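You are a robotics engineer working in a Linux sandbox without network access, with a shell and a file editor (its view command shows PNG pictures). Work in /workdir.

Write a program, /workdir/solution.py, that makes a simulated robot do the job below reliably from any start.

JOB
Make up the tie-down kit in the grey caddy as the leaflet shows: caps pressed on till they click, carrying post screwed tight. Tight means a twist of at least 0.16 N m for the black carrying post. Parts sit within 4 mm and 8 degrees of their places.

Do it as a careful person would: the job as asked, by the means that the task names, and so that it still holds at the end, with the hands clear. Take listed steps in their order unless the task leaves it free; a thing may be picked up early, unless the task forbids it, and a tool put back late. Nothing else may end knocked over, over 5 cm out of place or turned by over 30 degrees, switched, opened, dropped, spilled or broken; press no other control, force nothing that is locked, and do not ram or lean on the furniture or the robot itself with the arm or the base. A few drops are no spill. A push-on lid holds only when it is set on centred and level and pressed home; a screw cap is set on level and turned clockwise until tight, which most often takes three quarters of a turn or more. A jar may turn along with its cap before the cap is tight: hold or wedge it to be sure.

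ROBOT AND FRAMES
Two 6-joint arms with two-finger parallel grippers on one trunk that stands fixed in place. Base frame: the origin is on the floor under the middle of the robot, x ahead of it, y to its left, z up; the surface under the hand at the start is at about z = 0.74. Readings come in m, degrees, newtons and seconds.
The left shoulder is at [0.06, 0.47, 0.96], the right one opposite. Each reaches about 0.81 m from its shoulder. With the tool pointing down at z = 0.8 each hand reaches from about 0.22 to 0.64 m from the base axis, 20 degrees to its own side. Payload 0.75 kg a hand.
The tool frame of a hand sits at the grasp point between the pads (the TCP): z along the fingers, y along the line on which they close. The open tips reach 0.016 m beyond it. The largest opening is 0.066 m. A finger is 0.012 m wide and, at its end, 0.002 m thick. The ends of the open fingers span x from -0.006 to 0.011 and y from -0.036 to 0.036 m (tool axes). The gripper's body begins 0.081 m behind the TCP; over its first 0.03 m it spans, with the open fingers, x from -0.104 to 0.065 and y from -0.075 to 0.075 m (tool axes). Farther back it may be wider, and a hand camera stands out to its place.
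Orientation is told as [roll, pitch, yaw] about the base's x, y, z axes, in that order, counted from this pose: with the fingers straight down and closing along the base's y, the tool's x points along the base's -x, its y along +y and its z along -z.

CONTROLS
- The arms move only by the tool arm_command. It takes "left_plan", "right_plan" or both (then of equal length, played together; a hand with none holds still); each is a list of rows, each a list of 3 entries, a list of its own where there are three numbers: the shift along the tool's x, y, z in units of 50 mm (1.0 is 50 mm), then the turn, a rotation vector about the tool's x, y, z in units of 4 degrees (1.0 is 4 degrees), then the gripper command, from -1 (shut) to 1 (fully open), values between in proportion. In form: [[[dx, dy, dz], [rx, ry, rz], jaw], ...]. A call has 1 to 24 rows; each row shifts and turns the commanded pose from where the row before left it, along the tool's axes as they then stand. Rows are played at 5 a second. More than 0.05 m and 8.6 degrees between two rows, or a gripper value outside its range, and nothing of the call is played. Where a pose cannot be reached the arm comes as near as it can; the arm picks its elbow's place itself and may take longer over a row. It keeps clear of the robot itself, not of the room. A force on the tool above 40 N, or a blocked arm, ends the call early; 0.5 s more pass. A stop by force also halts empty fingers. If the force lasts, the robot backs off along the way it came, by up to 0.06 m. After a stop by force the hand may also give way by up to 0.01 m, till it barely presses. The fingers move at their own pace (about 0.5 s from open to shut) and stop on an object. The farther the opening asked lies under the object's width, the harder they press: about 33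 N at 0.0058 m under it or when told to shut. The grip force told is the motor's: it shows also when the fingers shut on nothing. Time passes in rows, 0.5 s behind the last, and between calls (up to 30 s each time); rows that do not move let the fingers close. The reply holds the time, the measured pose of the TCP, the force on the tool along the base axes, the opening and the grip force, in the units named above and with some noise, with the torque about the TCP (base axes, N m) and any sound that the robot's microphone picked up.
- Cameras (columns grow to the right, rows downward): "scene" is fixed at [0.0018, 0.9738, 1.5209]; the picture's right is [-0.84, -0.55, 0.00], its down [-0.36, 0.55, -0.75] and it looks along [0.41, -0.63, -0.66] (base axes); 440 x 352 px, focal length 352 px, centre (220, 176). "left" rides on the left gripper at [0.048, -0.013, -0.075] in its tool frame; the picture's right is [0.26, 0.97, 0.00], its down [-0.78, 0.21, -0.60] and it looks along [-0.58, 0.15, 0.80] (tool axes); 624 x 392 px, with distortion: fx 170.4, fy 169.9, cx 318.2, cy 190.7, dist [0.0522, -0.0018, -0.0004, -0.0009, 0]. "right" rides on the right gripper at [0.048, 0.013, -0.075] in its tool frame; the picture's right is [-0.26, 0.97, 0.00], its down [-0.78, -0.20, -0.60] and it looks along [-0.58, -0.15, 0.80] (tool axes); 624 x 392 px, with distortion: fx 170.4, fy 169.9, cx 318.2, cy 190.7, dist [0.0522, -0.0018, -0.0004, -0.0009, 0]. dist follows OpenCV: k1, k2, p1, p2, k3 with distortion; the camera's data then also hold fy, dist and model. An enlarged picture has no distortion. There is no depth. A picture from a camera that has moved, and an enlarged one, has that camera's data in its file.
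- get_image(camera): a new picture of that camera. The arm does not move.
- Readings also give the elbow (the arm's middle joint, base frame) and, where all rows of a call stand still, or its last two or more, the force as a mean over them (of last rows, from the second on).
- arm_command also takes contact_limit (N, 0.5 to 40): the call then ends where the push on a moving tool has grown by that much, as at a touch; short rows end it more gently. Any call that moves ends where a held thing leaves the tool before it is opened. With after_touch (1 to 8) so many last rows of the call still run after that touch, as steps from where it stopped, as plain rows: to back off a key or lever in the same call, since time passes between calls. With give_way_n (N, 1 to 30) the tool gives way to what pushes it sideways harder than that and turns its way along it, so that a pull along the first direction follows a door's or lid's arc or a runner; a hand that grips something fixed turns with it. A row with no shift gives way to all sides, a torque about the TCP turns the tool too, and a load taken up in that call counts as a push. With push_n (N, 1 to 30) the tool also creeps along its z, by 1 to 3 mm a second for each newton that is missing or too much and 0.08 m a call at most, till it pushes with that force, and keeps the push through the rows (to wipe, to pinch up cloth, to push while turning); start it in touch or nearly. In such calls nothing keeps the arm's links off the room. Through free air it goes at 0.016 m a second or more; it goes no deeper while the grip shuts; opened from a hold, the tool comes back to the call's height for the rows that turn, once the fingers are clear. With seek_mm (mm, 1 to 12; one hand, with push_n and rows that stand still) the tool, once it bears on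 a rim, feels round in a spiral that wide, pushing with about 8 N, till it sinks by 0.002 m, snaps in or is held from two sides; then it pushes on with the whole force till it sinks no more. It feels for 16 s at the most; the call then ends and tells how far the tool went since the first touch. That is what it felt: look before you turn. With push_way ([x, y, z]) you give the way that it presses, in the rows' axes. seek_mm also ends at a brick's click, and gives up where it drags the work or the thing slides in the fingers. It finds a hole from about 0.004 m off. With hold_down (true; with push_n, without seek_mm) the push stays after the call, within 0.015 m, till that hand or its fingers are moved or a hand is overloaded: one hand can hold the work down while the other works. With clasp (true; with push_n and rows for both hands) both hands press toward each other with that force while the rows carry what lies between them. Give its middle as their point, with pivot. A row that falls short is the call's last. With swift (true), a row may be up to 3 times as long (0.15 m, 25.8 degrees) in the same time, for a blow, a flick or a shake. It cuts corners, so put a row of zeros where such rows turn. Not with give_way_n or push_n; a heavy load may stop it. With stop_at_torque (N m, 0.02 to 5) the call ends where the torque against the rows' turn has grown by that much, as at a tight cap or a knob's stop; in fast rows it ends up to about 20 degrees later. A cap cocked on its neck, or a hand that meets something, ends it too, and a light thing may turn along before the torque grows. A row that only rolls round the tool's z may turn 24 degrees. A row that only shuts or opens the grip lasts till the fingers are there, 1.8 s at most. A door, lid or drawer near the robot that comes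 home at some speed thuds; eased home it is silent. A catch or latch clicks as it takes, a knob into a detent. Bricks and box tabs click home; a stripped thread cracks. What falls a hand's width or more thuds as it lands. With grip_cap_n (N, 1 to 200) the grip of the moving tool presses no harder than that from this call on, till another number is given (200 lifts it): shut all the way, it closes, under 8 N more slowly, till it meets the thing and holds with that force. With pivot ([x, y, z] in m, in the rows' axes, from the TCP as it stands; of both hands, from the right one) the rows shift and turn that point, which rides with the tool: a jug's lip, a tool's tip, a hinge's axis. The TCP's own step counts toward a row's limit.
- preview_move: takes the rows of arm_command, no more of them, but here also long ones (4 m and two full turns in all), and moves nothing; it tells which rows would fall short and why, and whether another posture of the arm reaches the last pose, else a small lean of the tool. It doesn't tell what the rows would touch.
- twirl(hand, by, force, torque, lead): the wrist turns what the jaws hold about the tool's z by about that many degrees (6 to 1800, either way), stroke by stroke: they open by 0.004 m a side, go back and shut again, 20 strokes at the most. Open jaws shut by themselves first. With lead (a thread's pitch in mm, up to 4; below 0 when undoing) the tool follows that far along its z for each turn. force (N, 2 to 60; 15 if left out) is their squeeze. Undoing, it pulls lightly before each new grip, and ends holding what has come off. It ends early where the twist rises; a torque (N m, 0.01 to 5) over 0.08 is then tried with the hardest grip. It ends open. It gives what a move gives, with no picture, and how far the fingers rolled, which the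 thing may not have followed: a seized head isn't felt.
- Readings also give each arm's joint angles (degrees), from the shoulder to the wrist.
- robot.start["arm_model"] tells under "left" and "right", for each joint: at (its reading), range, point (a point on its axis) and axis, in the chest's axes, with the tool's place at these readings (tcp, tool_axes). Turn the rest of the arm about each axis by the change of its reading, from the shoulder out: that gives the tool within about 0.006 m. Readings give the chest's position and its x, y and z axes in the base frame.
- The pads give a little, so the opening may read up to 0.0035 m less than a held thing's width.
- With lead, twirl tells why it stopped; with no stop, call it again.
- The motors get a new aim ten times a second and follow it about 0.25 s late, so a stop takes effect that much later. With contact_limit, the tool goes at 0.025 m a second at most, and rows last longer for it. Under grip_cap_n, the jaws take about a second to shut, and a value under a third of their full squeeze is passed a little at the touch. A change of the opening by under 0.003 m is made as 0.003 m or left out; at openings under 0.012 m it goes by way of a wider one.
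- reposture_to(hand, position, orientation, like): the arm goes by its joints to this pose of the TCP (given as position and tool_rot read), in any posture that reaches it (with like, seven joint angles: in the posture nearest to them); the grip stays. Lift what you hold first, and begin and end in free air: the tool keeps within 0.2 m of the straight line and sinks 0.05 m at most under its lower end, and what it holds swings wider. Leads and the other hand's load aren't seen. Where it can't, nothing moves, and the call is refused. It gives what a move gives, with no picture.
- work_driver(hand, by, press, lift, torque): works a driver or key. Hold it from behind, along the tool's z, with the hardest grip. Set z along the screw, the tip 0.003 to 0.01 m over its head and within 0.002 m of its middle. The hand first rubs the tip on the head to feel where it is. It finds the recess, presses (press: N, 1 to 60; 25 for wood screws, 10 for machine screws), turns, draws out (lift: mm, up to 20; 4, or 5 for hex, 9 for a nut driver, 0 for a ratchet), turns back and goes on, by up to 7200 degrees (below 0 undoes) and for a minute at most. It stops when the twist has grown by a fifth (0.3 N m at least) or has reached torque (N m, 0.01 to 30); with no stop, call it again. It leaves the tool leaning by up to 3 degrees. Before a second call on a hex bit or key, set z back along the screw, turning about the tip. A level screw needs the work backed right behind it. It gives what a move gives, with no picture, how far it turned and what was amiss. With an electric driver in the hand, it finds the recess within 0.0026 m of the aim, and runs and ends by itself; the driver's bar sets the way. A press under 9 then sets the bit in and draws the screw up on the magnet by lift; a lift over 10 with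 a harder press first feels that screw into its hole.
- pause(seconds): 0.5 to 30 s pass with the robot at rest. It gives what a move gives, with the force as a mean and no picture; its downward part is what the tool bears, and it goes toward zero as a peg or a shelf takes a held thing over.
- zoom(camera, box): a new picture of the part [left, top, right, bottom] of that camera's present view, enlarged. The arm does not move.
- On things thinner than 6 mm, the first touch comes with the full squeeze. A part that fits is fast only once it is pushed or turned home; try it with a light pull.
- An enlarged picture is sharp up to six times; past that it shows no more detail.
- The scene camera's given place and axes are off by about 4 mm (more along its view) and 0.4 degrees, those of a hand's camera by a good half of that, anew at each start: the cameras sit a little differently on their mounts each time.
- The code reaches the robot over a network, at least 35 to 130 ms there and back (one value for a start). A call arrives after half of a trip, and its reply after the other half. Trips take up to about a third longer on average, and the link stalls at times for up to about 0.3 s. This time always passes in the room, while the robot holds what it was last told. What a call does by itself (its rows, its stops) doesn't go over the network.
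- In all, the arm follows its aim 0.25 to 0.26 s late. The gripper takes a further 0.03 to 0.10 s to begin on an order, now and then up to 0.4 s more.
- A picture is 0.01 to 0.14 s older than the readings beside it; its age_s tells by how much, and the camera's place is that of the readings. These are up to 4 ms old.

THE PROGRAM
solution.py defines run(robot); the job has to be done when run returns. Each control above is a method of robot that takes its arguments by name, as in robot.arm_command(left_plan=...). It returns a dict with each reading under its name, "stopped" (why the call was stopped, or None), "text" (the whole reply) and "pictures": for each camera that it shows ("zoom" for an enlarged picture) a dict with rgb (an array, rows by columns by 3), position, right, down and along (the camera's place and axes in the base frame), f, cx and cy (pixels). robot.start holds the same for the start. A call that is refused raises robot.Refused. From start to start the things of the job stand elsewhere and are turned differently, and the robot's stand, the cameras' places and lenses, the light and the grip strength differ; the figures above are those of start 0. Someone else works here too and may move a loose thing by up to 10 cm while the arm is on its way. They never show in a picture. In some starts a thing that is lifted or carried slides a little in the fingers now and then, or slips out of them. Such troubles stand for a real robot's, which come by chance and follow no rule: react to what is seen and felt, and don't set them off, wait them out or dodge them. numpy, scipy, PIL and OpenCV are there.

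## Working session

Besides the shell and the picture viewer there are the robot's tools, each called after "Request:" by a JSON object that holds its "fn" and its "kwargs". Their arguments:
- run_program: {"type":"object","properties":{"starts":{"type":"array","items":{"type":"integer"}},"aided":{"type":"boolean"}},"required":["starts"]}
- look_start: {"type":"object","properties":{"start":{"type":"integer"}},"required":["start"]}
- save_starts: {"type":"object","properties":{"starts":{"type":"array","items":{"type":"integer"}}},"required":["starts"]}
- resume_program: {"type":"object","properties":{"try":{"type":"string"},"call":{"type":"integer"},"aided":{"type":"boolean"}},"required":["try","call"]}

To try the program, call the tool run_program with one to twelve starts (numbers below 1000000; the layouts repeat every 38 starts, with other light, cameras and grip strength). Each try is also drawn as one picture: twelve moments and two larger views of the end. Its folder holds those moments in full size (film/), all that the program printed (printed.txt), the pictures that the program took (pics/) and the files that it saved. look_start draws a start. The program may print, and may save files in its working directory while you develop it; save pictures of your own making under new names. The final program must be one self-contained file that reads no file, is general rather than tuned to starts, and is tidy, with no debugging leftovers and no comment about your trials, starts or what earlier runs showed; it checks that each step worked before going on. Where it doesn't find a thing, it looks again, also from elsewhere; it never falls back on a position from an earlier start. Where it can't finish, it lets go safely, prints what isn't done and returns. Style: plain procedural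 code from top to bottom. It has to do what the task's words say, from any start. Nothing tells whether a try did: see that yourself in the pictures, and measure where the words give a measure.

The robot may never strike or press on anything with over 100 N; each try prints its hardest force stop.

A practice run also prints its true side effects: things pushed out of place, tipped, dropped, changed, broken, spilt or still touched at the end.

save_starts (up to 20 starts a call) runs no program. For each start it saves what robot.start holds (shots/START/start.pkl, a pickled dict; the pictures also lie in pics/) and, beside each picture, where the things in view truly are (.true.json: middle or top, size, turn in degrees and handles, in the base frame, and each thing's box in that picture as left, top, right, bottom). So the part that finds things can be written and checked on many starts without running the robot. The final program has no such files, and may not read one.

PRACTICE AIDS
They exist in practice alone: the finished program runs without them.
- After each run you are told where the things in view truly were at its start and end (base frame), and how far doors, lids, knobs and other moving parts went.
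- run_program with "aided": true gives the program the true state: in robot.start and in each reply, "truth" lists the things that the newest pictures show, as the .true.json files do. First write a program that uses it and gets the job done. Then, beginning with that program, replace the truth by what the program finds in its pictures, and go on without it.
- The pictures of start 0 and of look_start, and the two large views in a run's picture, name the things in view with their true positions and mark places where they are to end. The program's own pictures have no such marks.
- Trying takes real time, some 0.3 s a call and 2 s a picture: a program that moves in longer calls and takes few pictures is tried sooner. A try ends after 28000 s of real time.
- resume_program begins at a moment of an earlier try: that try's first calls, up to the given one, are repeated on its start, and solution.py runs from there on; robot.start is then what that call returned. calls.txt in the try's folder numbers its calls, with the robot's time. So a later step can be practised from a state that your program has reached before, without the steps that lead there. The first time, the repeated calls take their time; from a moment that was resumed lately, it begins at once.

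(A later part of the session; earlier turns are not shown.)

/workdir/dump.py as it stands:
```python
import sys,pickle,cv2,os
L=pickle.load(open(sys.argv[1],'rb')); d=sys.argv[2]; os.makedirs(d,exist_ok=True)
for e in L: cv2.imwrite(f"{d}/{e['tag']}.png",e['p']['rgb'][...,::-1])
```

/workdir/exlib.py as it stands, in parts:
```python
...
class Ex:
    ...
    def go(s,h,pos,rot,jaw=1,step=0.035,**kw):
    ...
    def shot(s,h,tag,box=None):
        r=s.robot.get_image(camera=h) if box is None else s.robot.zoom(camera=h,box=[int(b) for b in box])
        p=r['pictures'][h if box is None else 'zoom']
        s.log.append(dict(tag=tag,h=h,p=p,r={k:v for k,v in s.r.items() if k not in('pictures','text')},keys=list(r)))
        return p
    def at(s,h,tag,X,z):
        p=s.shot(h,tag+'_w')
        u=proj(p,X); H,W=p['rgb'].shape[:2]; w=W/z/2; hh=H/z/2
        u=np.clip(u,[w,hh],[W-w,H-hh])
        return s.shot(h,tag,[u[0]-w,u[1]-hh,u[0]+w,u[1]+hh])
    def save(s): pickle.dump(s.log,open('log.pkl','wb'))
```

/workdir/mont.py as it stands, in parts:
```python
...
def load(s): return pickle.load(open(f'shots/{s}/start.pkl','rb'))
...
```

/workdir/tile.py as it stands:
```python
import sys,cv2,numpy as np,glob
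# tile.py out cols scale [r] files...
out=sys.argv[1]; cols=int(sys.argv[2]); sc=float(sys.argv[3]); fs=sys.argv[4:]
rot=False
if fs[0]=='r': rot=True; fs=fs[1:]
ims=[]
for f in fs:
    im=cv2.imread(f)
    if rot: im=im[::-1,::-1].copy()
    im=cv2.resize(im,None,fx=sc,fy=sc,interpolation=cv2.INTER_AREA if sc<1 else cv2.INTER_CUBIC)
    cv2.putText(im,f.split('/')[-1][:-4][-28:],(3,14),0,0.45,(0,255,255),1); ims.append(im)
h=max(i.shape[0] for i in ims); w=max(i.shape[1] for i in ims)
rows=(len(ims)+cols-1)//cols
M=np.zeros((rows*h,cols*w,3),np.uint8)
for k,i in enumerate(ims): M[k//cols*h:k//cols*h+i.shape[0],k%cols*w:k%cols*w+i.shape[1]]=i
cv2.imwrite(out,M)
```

View /workdir/v/a.png

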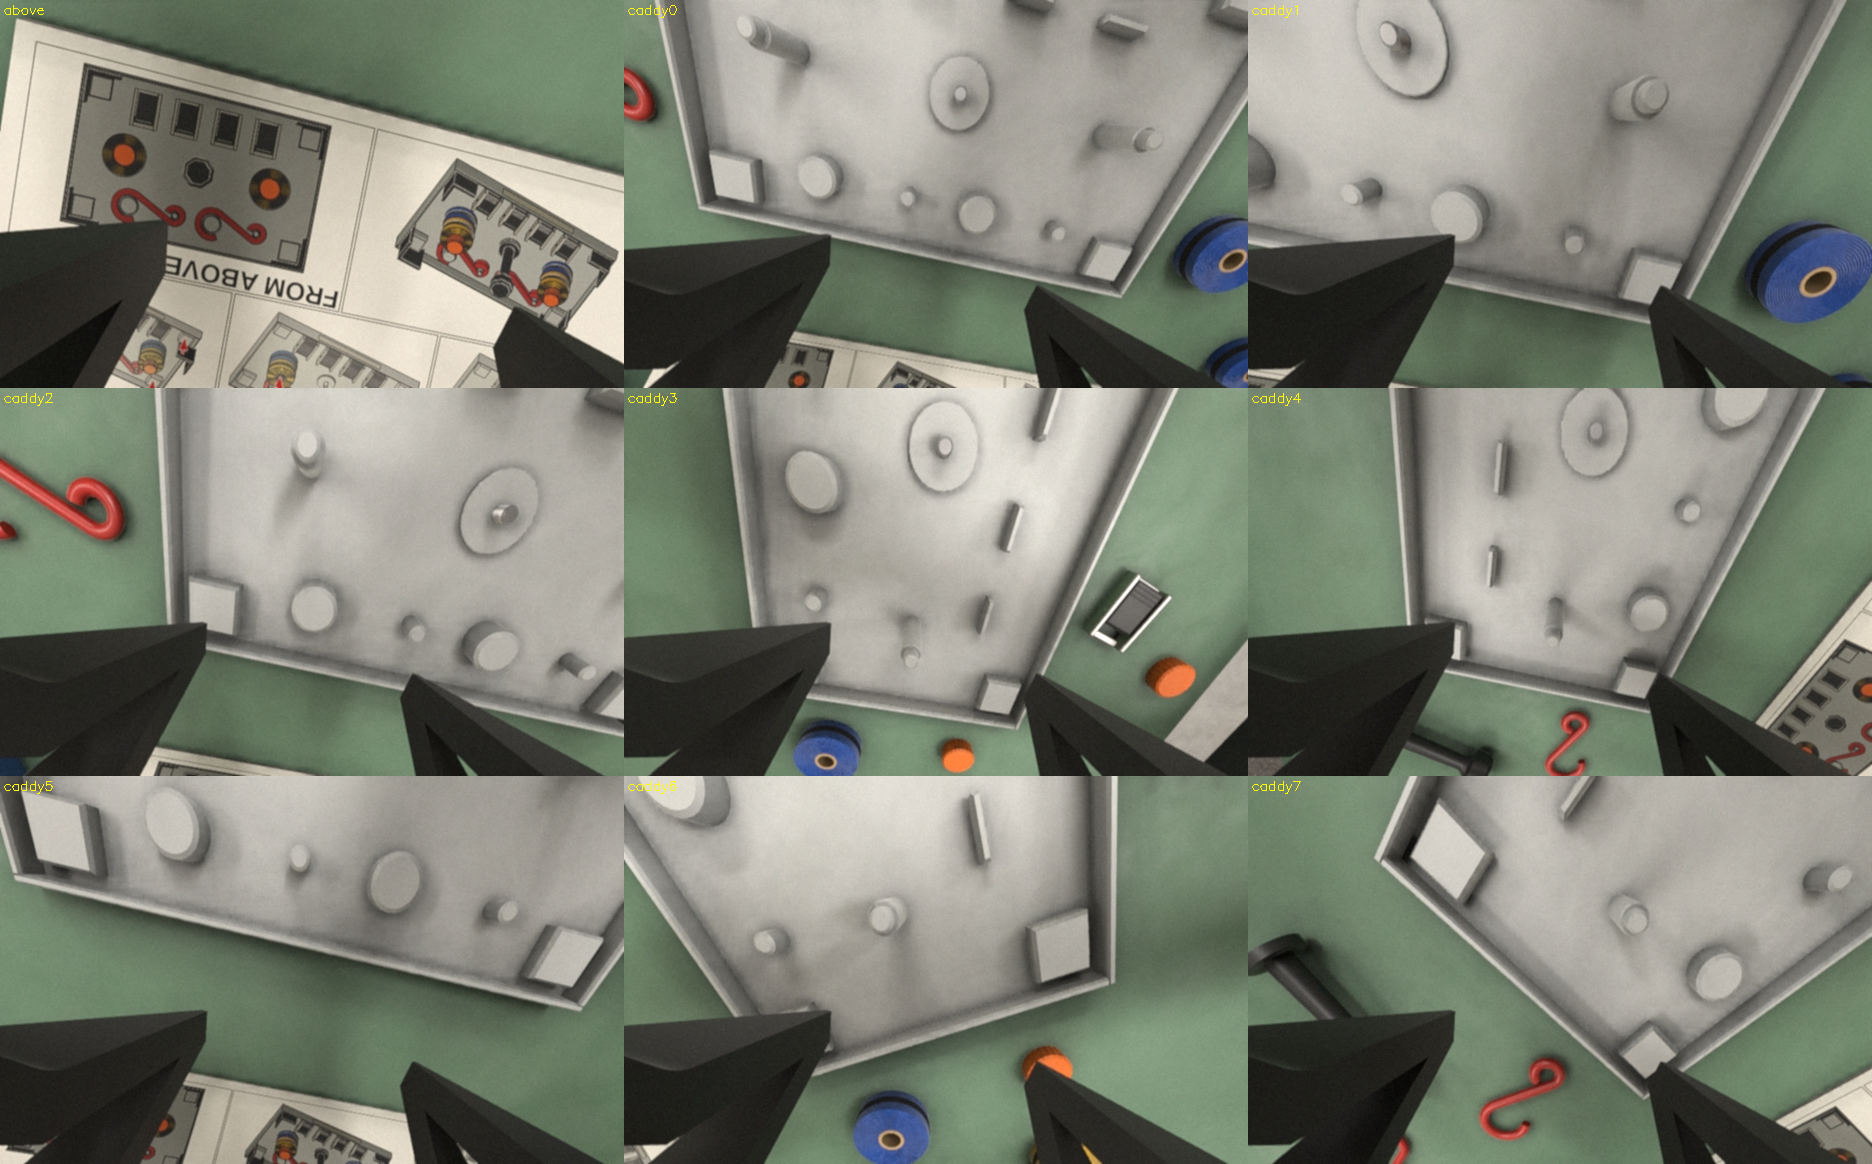

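View /workdir/v/b.png

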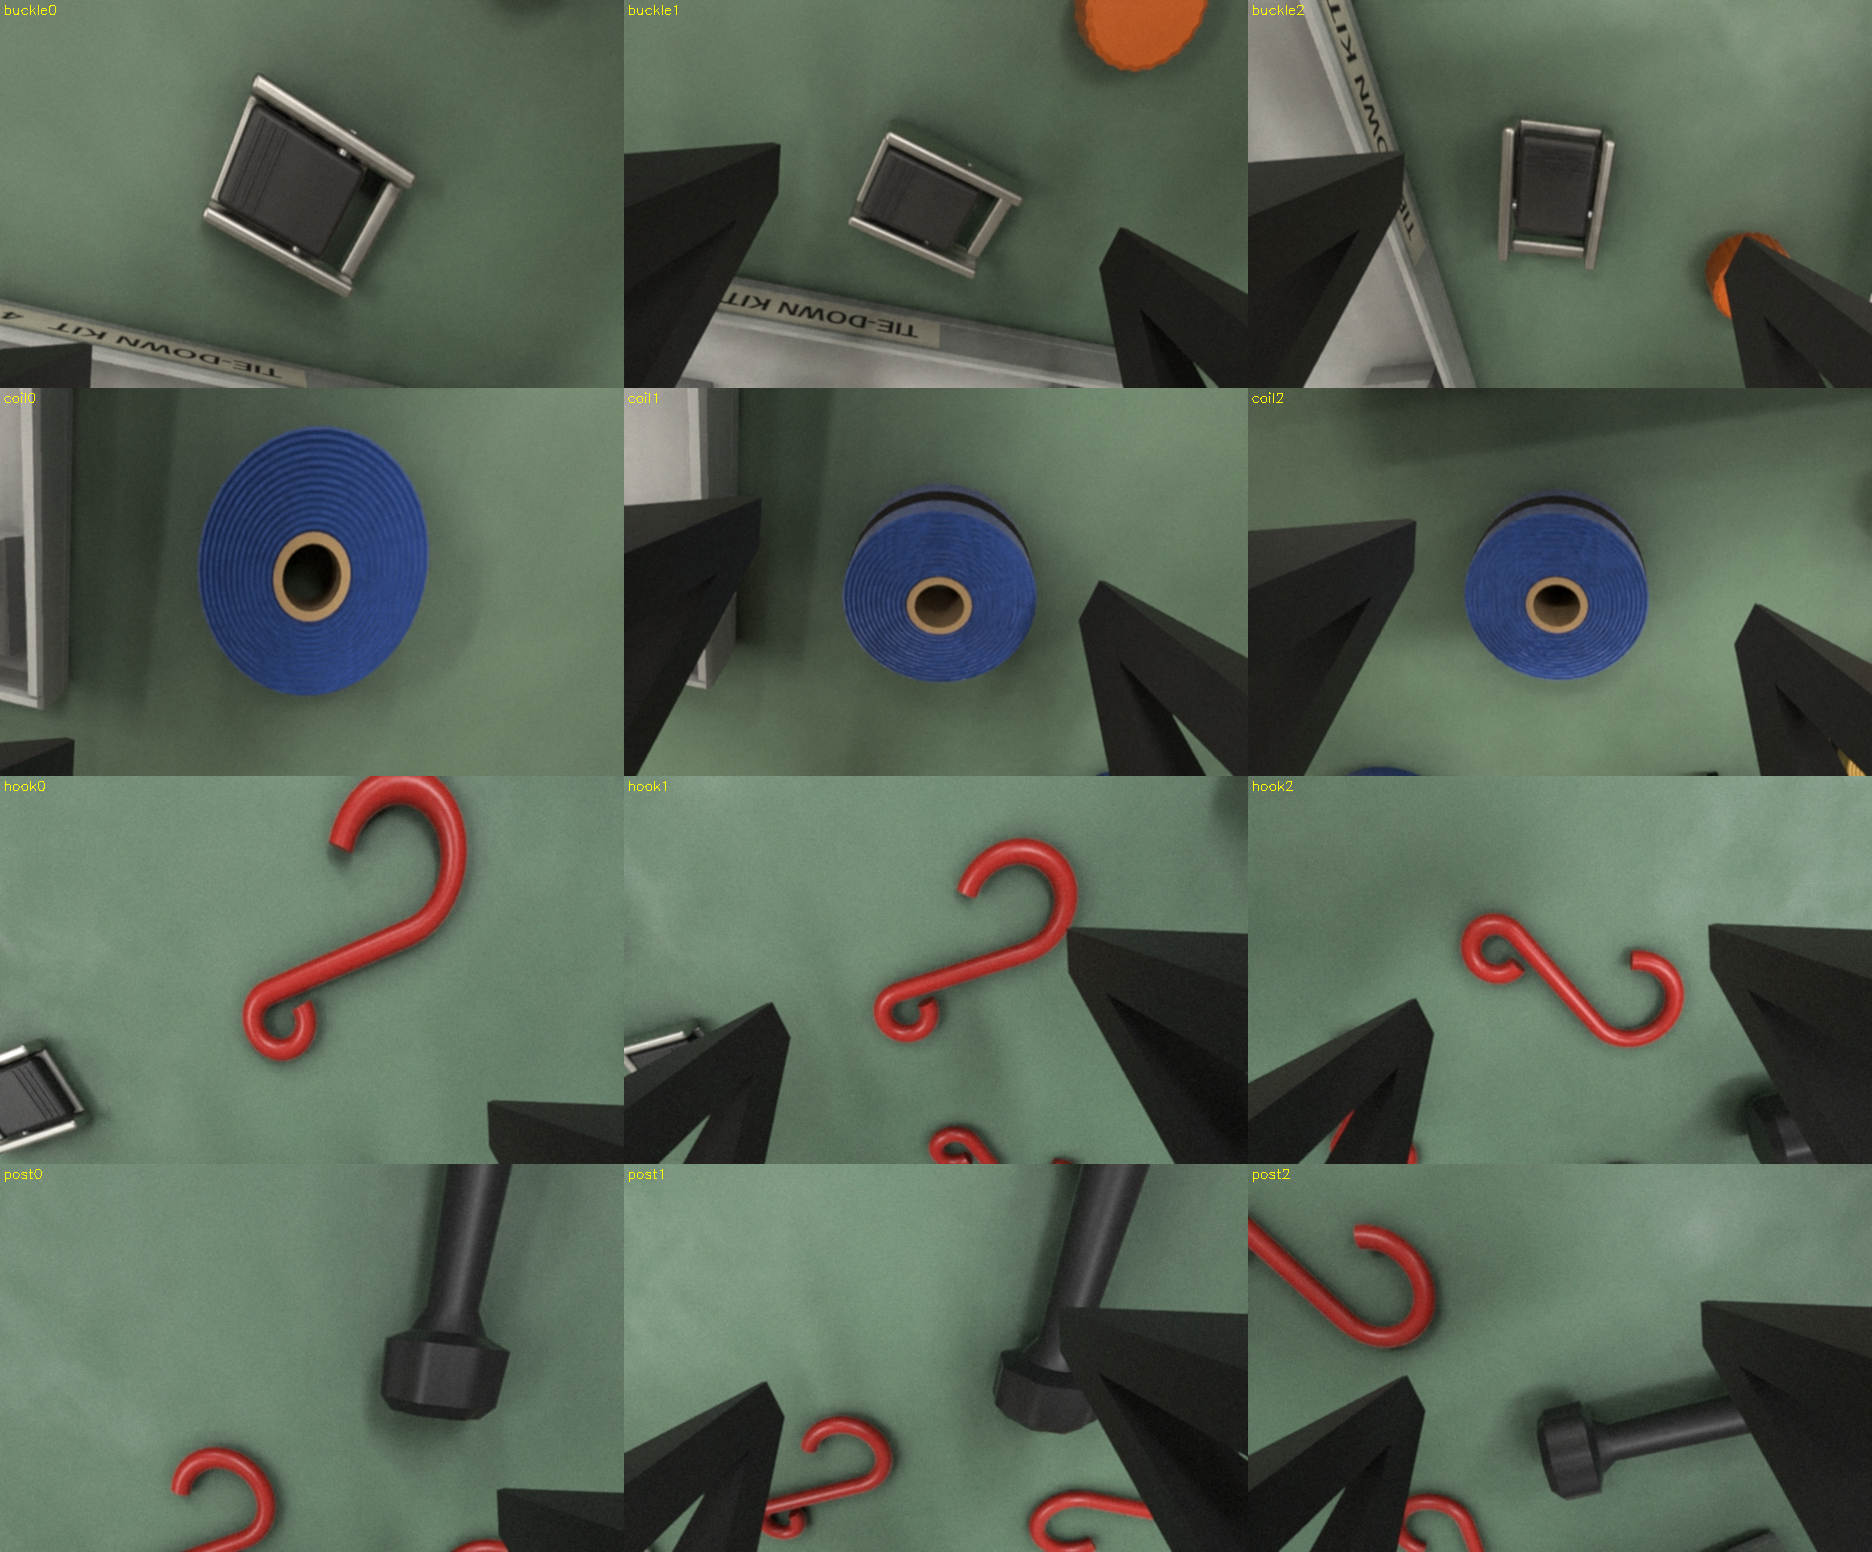

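```bash
cd /workdir; cp exlib.py solution.py; cat >> solution.py <<'E'
def run(robot):
    import io,contextlib
    e=Ex(robot); D=[]
    with contextlib.redirect_stdout(io.StringIO()):
        # gripper views
        e.go('left',[0.36,0.13,0.97],[0,0,-90])
        for i,(yaw,jaw) in enumerate([(0,1),(90,1),(180,1),(90,-1),(90,0),(0,-1)]):
            e.go('right',[0.36,-0.13,0.92],[0,0,yaw],jaw=jaw)
            e.go('right',[0.36,-0.13,0.92],[0,0,yaw],jaw=jaw)
            if i==0: e.go('left',[0.36,0.05,0.98],[0,-55,-90])
            e.shot('left',f'grip{i}_w'); e.at('left',f'grip{i}',[0.36,-0.13,0.98],1.6)
            e.at('scene',f'gs{i}',[0.36,-0.13,0.98],5)
            e.shot('right',f'own{i}')
        e.go('left',[0.36,0.2,0.98],[0,0,0])
        e.go('right',[0.3,-0.35,1.0],[0,0,0])
        def step(p,rot,**kw):
            r=e.go('left',p,rot,**kw); D.append((np.array(p),rot,{k:v for k,v in r.items() if k.startswith('left') or k=='t'}))
        for base in ([0.45,0.26,0.87],[0.5,0.1,0.87]):
            p=np.array(base); step(p,[0,0,0])
            for ax in (2,0,1):
                for sgn,n in ((1,8),(-1,12),(1,6)):
                    for k in range(n):
                        p=p.copy(); p[ax]+=sgn*(0.003 if ax==2 else 0.0015); step(p,[0,0,0])
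            step(p,[0,0,0]); step(p,[0,0,0])
            rot=np.zeros(3)
            for ax in (0,1,2):
                for sgn,n in ((1,4),(-1,6),(1,2)):
                    for k in range(n):
                        rot=rot.copy(); rot[ax]+=sgn*0.7; step(p,rot)
    pickle.dump(D,open('fr.pkl','wb'))
    e.save()
E
```

```text
(no output)
```

Request:
{"fn": "run_program", "kwargs": {"starts": [0]}}

```text
start 0: the program ran to its end; ended at 221 s after 286 calls; force stops 0; side effects: none; picture: runs/008_start0/film.png
truly, at the start (base frame, m): grey strap caddy middle [0.454, 0.263, 0.775], turned -91.0 degrees; black corner guard middle [0.393, 0.643, 0.762], turned -57.0 degrees; blue strap coil middle [0.605, 0.59, 0.752], turned 178.0 degrees; red strap hook middle [0.497, 0.027, 0.744], turned -86.0 degrees; cam buckle middle [0.307, 0.323, 0.747], turned -15.0 degrees; black corner guard middle [0.482, 0.697, 0.762], turned 155.0 degrees; blue strap coil middle [0.509, 0.486, 0.752], turned -109.0 degrees; red strap hook middle [0.449, -0.122, 0.744], turned 124.0 degrees; cam buckle middle [0.397, -0.282, 0.747], turned -144.0 degrees; black corner guard middle [0.306, 0.683, 0.762], turned -162.0 degrees; yellow strap coil middle [0.633, 0.686, 0.752], turned -20.0 degrees; red strap hook middle [0.27, -0.09, 0.744], turned -87.0 degrees; cam buckle middle [0.597, -0.222, 0.747], turned -102.0 degrees; black corner guard middle [0.475, 0.611, 0.762], turned -82.0 degrees; yellow strap coil middle [0.388, 0.565, 0.752], turned 2.0 degrees; red strap hook middle [0.572, -0.12, 0.744], turned 48.0 degrees
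truly, at the end (base frame, m): grey strap caddy middle [0.454, 0.263, 0.775], turned -91.0 degrees; black corner guard middle [0.393, 0.643, 0.762], turned -57.0 degrees; blue strap coil middle [0.605, 0.59, 0.752], turned 178.0 degrees; red strap hook middle [0.497, 0.027, 0.744], turned -86.0 degrees; cam buckle middle [0.307, 0.323, 0.747], turned -15.0 degrees; black corner guard middle [0.482, 0.697, 0.762], turned 155.0 degrees; blue strap coil middle [0.509, 0.486, 0.752], turned -109.0 degrees; red strap hook middle [0.449, -0.122, 0.744], turned 124.0 degrees; cam buckle middle [0.397, -0.282, 0.747], turned -144.0 degrees; black corner guard middle [0.306, 0.683, 0.762], turned -162.0 degrees; yellow strap coil middle [0.633, 0.686, 0.752], turned -20.0 degrees; red strap hook middle [0.27, -0.09, 0.744], turned -87.0 degrees; cam buckle middle [0.597, -0.222, 0.747], turned -102.0 degrees; black corner guard middle [0.475, 0.611, 0.762], turned -82.0 degrees; yellow strap coil middle [0.388, 0.565, 0.752], turned 2.0 degrees; red strap hook middle [0.572, -0.12, 0.744], turned 48.0 degrees
```

```bash
cd /workdir; python3 dump.py runs/008_start0/log.pkl e8; python3 tile.py v/a.png 3 1 r e8/grip[0-3].png e8/grip5.png e8/own3.png; python3 tile.py v/b.png 3 1 e8/gs[012].png
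```

```text
(no output)
```

View /workdir/v/a.png

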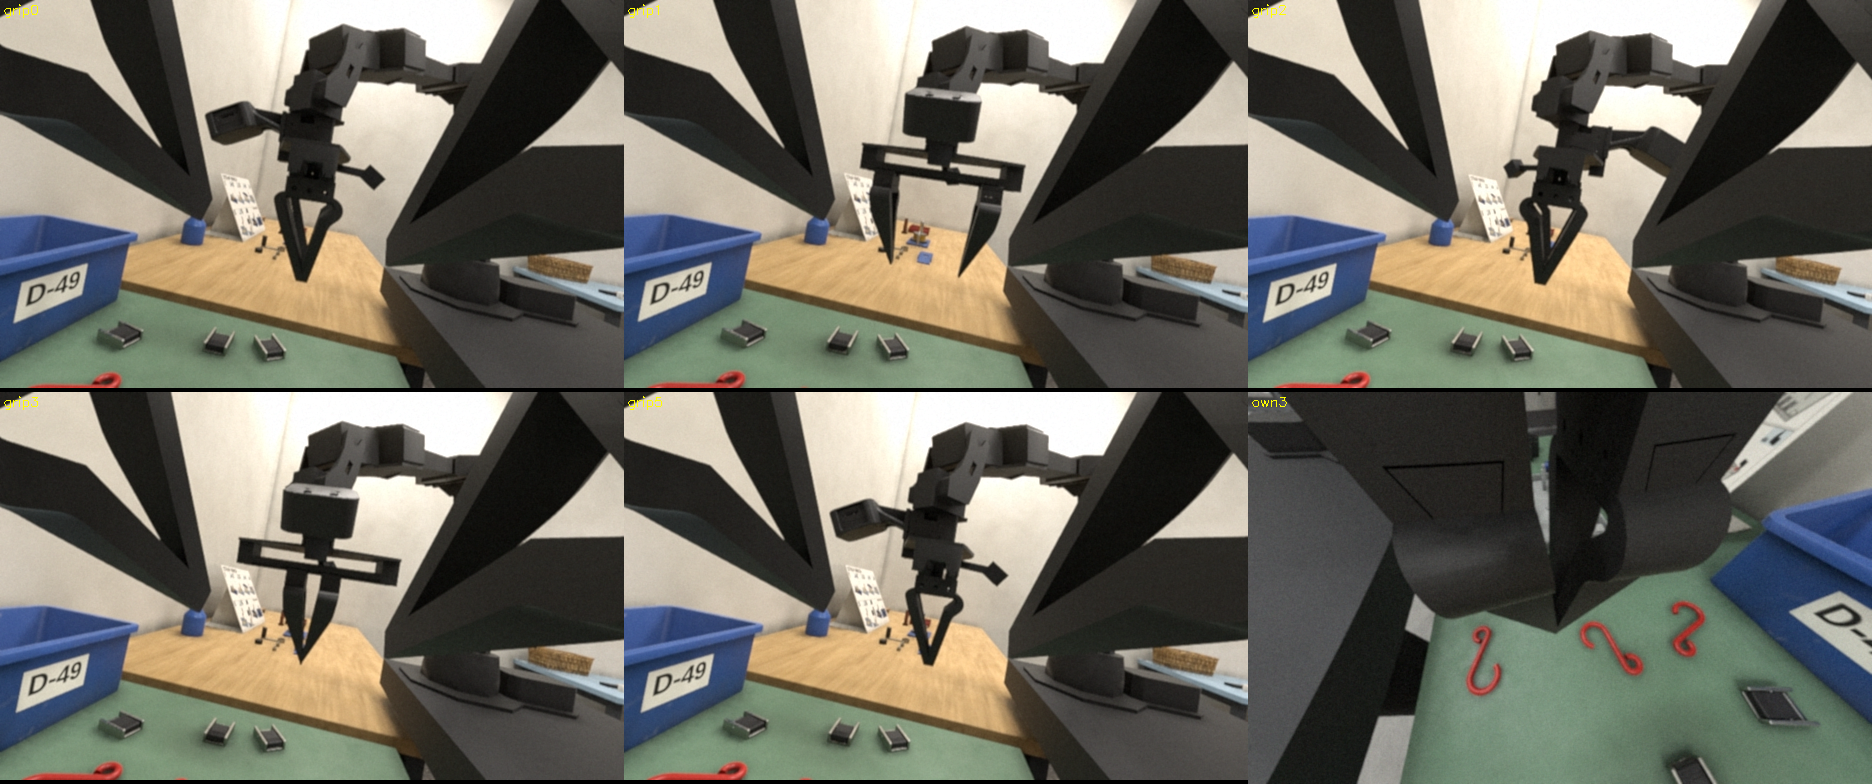

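```bash
cd /workdir; cat > kin.py <<'E'
import numpy as np
from scipy.spatial.transform import Rotation as Rot
R0=np.diag([-1.,1,-1])
def rpy(a): return Rot.from_euler('xyz',a,degrees=True).as_matrix()@R0
def Rz(a): c,s=np.cos(a),np.sin(a); return np.array([[c,-s,0],[s,c,0],[0,0,1]])
def Ry(a): c,s=np.cos(a),np.sin(a); return np.array([[c,0,s],[0,1,0],[-s,0,c]])
L1=np.hypot(.3,.05955); A1=np.arctan2(.05955,.3); L2=.3; L3=.1997
def sh(h): return np.array([.06,.47 if h=='left' else -.47,.96])
def fk(h,q):
    R=Rz(q[0]); p=sh(h)+R@Ry(q[1]+A1)@[0,0,L1]; R=R@Ry(q[1]+q[2]); p=p+R@[0,0,L2]
    R=R@Rz(q[3])@Ry(q[4])@Rz(q[5]); return p+R@[0,0,L3],R
def ik(h,p,R):
    w=p-R[:,2]*L3-sh(h); q0=np.arctan2(w[1],w[0]); r=np.hypot(w[0],w[1]); d=np.hypot(r,w[2])
    a=np.arccos(np.clip((L1**2+d*d-L2**2)/(2*L1*d),-1,1)); b=np.arccos(np.clip((L2**2+d*d-L1**2)/(2*L2*d),-1,1))
    t=np.arctan2(r,w[2]); q1=t-a-A1; q2=t+b-q1
    M=(Rz(q0)@Ry(q1+q2)).T@R
    return np.array([q0,q1,q2,np.arctan2(M[1,2],M[0,2]),np.arccos(M[2,2]),np.arctan2(M[2,1],-M[2,0])])
def qread(h,a):
    a=np.radians(a); s=-1 if h=='left' else 1
    return np.array([s*a[0],a[1],a[3],s*a[4],a[5],s*a[6]])
E
python3 - <<'E'
import pickle,numpy as np
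from kin import *
np.set_printoptions(precision=2,suppress=True,linewidth=200)
D=pickle.load(open('runs/008_start0/fr.pkl','rb'))
E=[];Q=[];C=[]
for p,rot,r in D:
    qc=ik('left',p,rpy(rot)); qm=ik('left',np.array(r['left_position']),rpy(r['left_tool_rot'])); qr=qread('left',r['left_joint angles'])
    pf,Rf=fk('left',qr); E.append(pf-r['left_position']); Q.append((qm+qr)/2); C.append(qc)
print(np.mean(E,0)*1000,np.std(E,0)*1000)
import cv2
Q=np.degrees(Q);C=np.degrees(C)
img=np.full((900,1400,3),255,np.uint8)
for j in range(6):
    for n0 in (0,117):
      m=C[n0:n0+117,j].mean()
      for A,col in ((C,(0,0,255)),(Q,(0,0,0))):
        pts=np.array([[20+i*5.8,75+150*j-(A[i,j]-m)*22] for i in range(n0,min(n0+117,len(D)))]).astype(np.int32); cv2.polylines(img,[pts],False,col,1,cv2.LINE_AA)
    cv2.line(img,(5,75+150*j),(5,75+150*j-22),(255,0,0),2)
cv2.imwrite('v/a.png',img)
for j in range(6): print(j,np.percentile((Q-C)[:117,j],[0,10,50,90,100]),np.percentile((Q-C)[117:,j],[0,10,50,90,100]))
for i in range(0,30): print(np.round(D[i][0],4),np.round((np.array(D[i][2]['left_position'])-D[0][0])*1000,1),(Q-C)[i],D[i][2]['left_force'],D[i][2]['t'])
E
```

```text
[-0.12 -0.08  0.02] [0.24 0.27 0.29]
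0 [-0.28 -0.17  0.01  0.26  0.45] [-0.24 -0.17  0.1   0.28  0.44]
1 [-0.74 -0.36  0.49  1.16  1.88] [-1.08 -0.35  0.85  2.41  2.85]
2 [-0.74 -0.46  0.16  0.47  0.7 ] [-1.78 -1.18 -0.39  0.56  1.45]
3 [-1.18 -0.7  -0.61 -0.51 -0.25] [-0.79 -0.44 -0.39 -0.34  0.1 ]
4 [-0.5  -0.21  0.02  0.5   0.91] [-0.72 -0.35  0.24  0.76  1.38]
5 [-0.29  0.01  0.16  0.54  0.84] [-0.48 -0.21  0.19  0.33  0.55]
[0.45 0.26 0.87] [-4.5 -1.7  4.2] [-0.28 -0.74  0.39 -0.51  0.65 -0.07] [-3.5, 1.3, 0.9] 34.0
[0.45 0.26 0.87] [-3.3 -1.   3.9] [-0.11 -0.36  0.41 -0.51  0.15  0.06] [-4.8, 2.4, 0.9] 34.8
[0.45 0.26 0.88] [-2.5 -1.5  4.9] [-0.12 -0.09  0.35 -0.48 -0.1   0.03] [-4.0, 1.3, -0.7] 35.6
[0.45 0.26 0.88] [-2.  -1.8  7. ] [-0.1   0.18  0.13 -0.53 -0.01  0.07] [-3.8, 2.2, -0.4] 36.4
[0.45 0.26 0.88] [-3.1 -1.2  7. ] [-0.11  0.43  0.36 -0.51 -0.11  0.06] [-3.5, 2.1, -0.9] 37.1
[0.45 0.26 0.89] [-3.7 -0.7  7.8] [-0.1   0.64  0.46 -0.51 -0.21  0.07] [-2.5, 0.6, -1.9] 37.9
[0.45 0.26 0.89] [-3.2 -0.8  9.6] [-0.08  0.91  0.26 -0.57 -0.07  0.08] [-2.6, 1.4, -1.8] 38.7
[0.45 0.26 0.89] [-3.2 -1.  11.4] [-0.09  1.15  0.16 -0.57  0.05  0.07] [-2.0, 0.3, -2.5] 39.6
[0.45 0.26 0.89] [-3.3 -0.8 12.8] [-0.09  1.35  0.17 -0.55 -0.04  0.06] [-1.3, 0.5, -2.7] 40.4
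[0.45 0.26 0.89] [-3.1 -0.8 13. ] [-0.09  1.13 -0.11 -0.55  0.47  0.07] [1.6, 0.1, 0.3] 41.2
[0.45 0.26 0.89] [-1.8 -1.1 13.1] [ 0.    0.85 -0.3  -0.59  0.49  0.17] [2.8, -1.0, 0.0] 42.0
[0.45 0.26 0.89] [-0.6 -1.8 12.5] [-0.01  0.56 -0.45 -0.58  0.44  0.16] [1.7, -0.7, 1.1] 42.8
[0.45 0.26 0.88] [-0.4 -1.8 11.2] [-0.    0.32 -0.39 -0.58  0.37  0.17] [2.1, -2.2, 0.8] 43.5
[0.45 0.26 0.88] [ 0.3 -2.  10.8] [ 0.01  0.08 -0.55 -0.57  0.5   0.18] [1.7, -1.2, 1.4] 44.3
[0.45 0.26 0.88] [-0.1 -1.9  9.1] [ 0.01 -0.13 -0.43 -0.6   0.53  0.19] [0.8, -0.7, 0.5] 45.1
[0.45 0.26 0.87] [ 0.  -2.1  7.4] [-0.   -0.36 -0.3  -0.6   0.42  0.18] [1.6, -0.5, 1.2] 45.9
[0.45 0.26 0.87] [ 0.4 -1.9  5.7] [ 0.02 -0.6  -0.28 -0.59  0.37  0.16] [0.1, -0.9, 1.6] 46.7
[0.45 0.26 0.87] [ 0.  -1.7  2.4] [ 0.02 -0.61 -0.15 -0.59  0.3   0.16] [0.4, -0.2, 2.8] 47.5
[0.45 0.26 0.86] [ 0.4 -2.1 -0.1] [ 0.   -0.53 -0.4  -0.57  0.55  0.13] [0.5, -0.3, 1.8] 48.3
[0.45 0.26 0.86] [ 0.5 -2.2 -2.1] [ 0.01 -0.7  -0.33 -0.6   0.52  0.15] [0.6, -0.7, 1.9] 49.0
[0.45 0.26 0.86] [ 0.6 -2.3 -5.5] [ 0.   -0.61 -0.37 -0.6   0.48  0.15] [2.1, -0.3, 2.4] 49.8
[0.45 0.26 0.86] [ 0.5 -2.2 -5.8] [ 0.01 -0.33 -0.11 -0.6  -0.02  0.15] [-0.4, 0.7, 0.5] 50.6
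[0.45 0.26 0.86] [-0.7 -1.4 -6. ] [ 0.01 -0.06  0.12 -0.58 -0.18  0.14] [-1.4, 0.3, -1.1] 51.4
[0.45 0.26 0.87] [-2.1 -0.8 -5.9] [ 0.    0.21  0.31 -0.59 -0.16  0.14] [-1.6, 0.5, -0.7] 52.2
[0.45 0.26 0.87] [-2.6 -0.1 -5.5] [ 0.02  0.49  0.38 -0.57 -0.2   0.15] [-2.3, 1.4, -0.9] 53.0
[0.45 0.26 0.87] [-4.2  0.3 -5.4] [-0.    0.75  0.55 -0.57 -0.19  0.13] [-2.5, 0.9, -2.4] 53.8
[0.45 0.26 0.88] [-4.   0.4 -3.8] [ 0.01  1.01  0.43 -0.58 -0.13  0.14] [-1.1, 0.9, -1.3] 54.6
[0.45 0.26 0.88] [-2.9 -0.3 -2.1] [-0.09  0.75  0.52 -0.57 -0.12  0.04] [-2.0, 0.4, -2.1] 55.4
[0.45 0.26 0.88] [-0.7 -1.2  0.4] [-0.1   0.54  0.36 -0.61 -0.03  0.1 ] [-3.5, 1.7, -0.7] 56.2
[0.45 0.26 0.88] [ 1.  -1.2  2.3] [-0.09  0.29  0.36 -0.61  0.    0.1 ] [-3.2, 1.1, -1.5] 57.1
```

View /workdir/v/a.png

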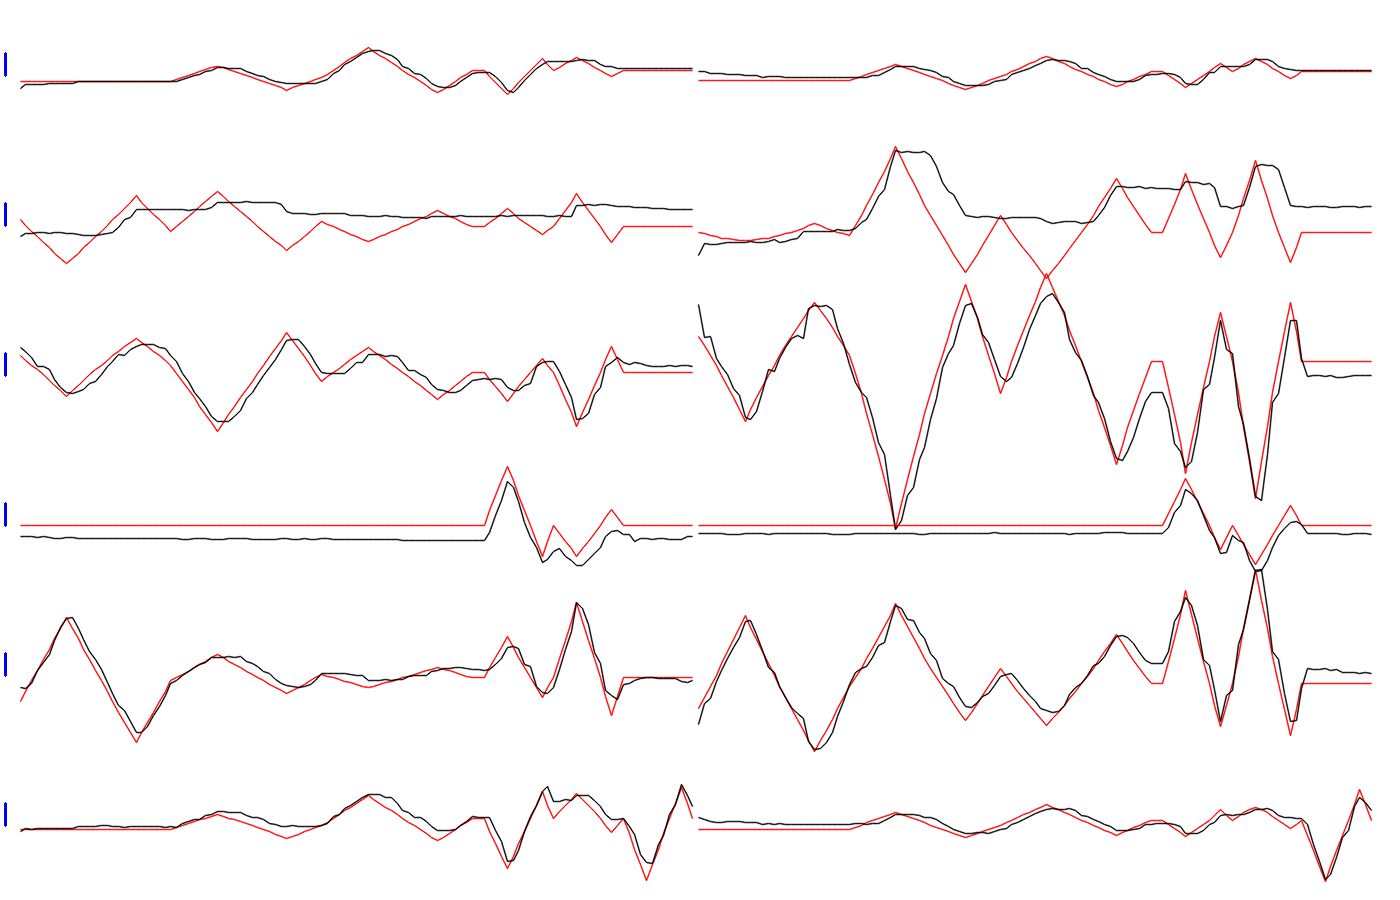

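```bash
cd /workdir; python3 - <<'E'
import json,numpy as np
from kin import *
np.set_printoptions(precision=1,suppress=True)
c=json.load(open('runs/004_start0/pics/002_zoom.json')); print(c)
def bp(u,z):
    d=np.array(c['along'])+np.array(c['right'])*(u[0]-c['cx'])/c['f']+np.array(c['down'])*(u[1]-c['cy'])/c['f']
    p=np.array(c['position']); X=p+d*(z+.74-p[2])/d[2]
    return (Rz(np.radians(-91)).T@(X-[.454,.263,.74]))*1000
for n,u,z in [('rim',(44,213),.02),('rim',(228,48),.02),('rim',(384,109),.02),('rim',(219,300),.02),('bot',(219,317),0),('blk',(81,210),.016),('blk',(233,69),.016),('blk',(353,117),.016),('blk',(210,277),.016),('spb',(168,227),.004),('spt',(167,181),.07),('spb',(272,122),.004),('spt',(273,76),.07),('sp',(121,183),.022),('sp',(183,123),.022),('bp',(156,150),.022),('bp',(215,94),.022),('disc',(223,169),.007),('stud',(223,160),.02),('rib',(218,226),.016),('rib',(247,194),.016),('rib',(275,164),.016),('rib',(301,136),.016)]:
    print(n,bp(u,z))
E
python3 tile.py v/a.png 1 2.5 runs/004_start0/pics/002_zoom.png
```

```text
{'position': [0.0018, 0.9738, 1.5209], 'right': [-0.8365, -0.548, 0.0], 'down': [-0.3622, 0.5528, -0.7505], 'along': [0.4113, -0.6278, -0.6609], 'f': 1127.4, 'cx': 204.0, 'cy': 147.2, 'age_s': 0.075}
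rim [-153.4   94.6   20. ]
rim [167.7  94.8  20. ]
rim [ 169.9 -102.    20. ]
rim [-150.1 -104.5   20. ]
bot [-152.2 -106.1    0. ]
blk [-127.3   70.7   16. ]
blk [142.6  71.6  16. ]
blk [144.1 -79.1  16. ]
blk [-129.   -80.7   16. ]
spb [-89.3  -5.1   4. ]
spt [-93.5  -8.7  70. ]
spb [101.3  -5.4   4. ]
spt [96.1 -6.7 70. ]
sp [-80.2  57.8  22. ]
sp [29.  59.9 22. ]
bp [-21.2  58.1  22. ]
bp [88.  59.2 22. ]
disc [ 7. -5.  7.]
stud [ 6.2 -5.3 20. ]
rib [-70.9 -50.7  16. ]
rib [-18.3 -49.8  16. ]
rib [ 34.5 -49.6  16. ]
rib [ 86.6 -49.3  16. ]
```

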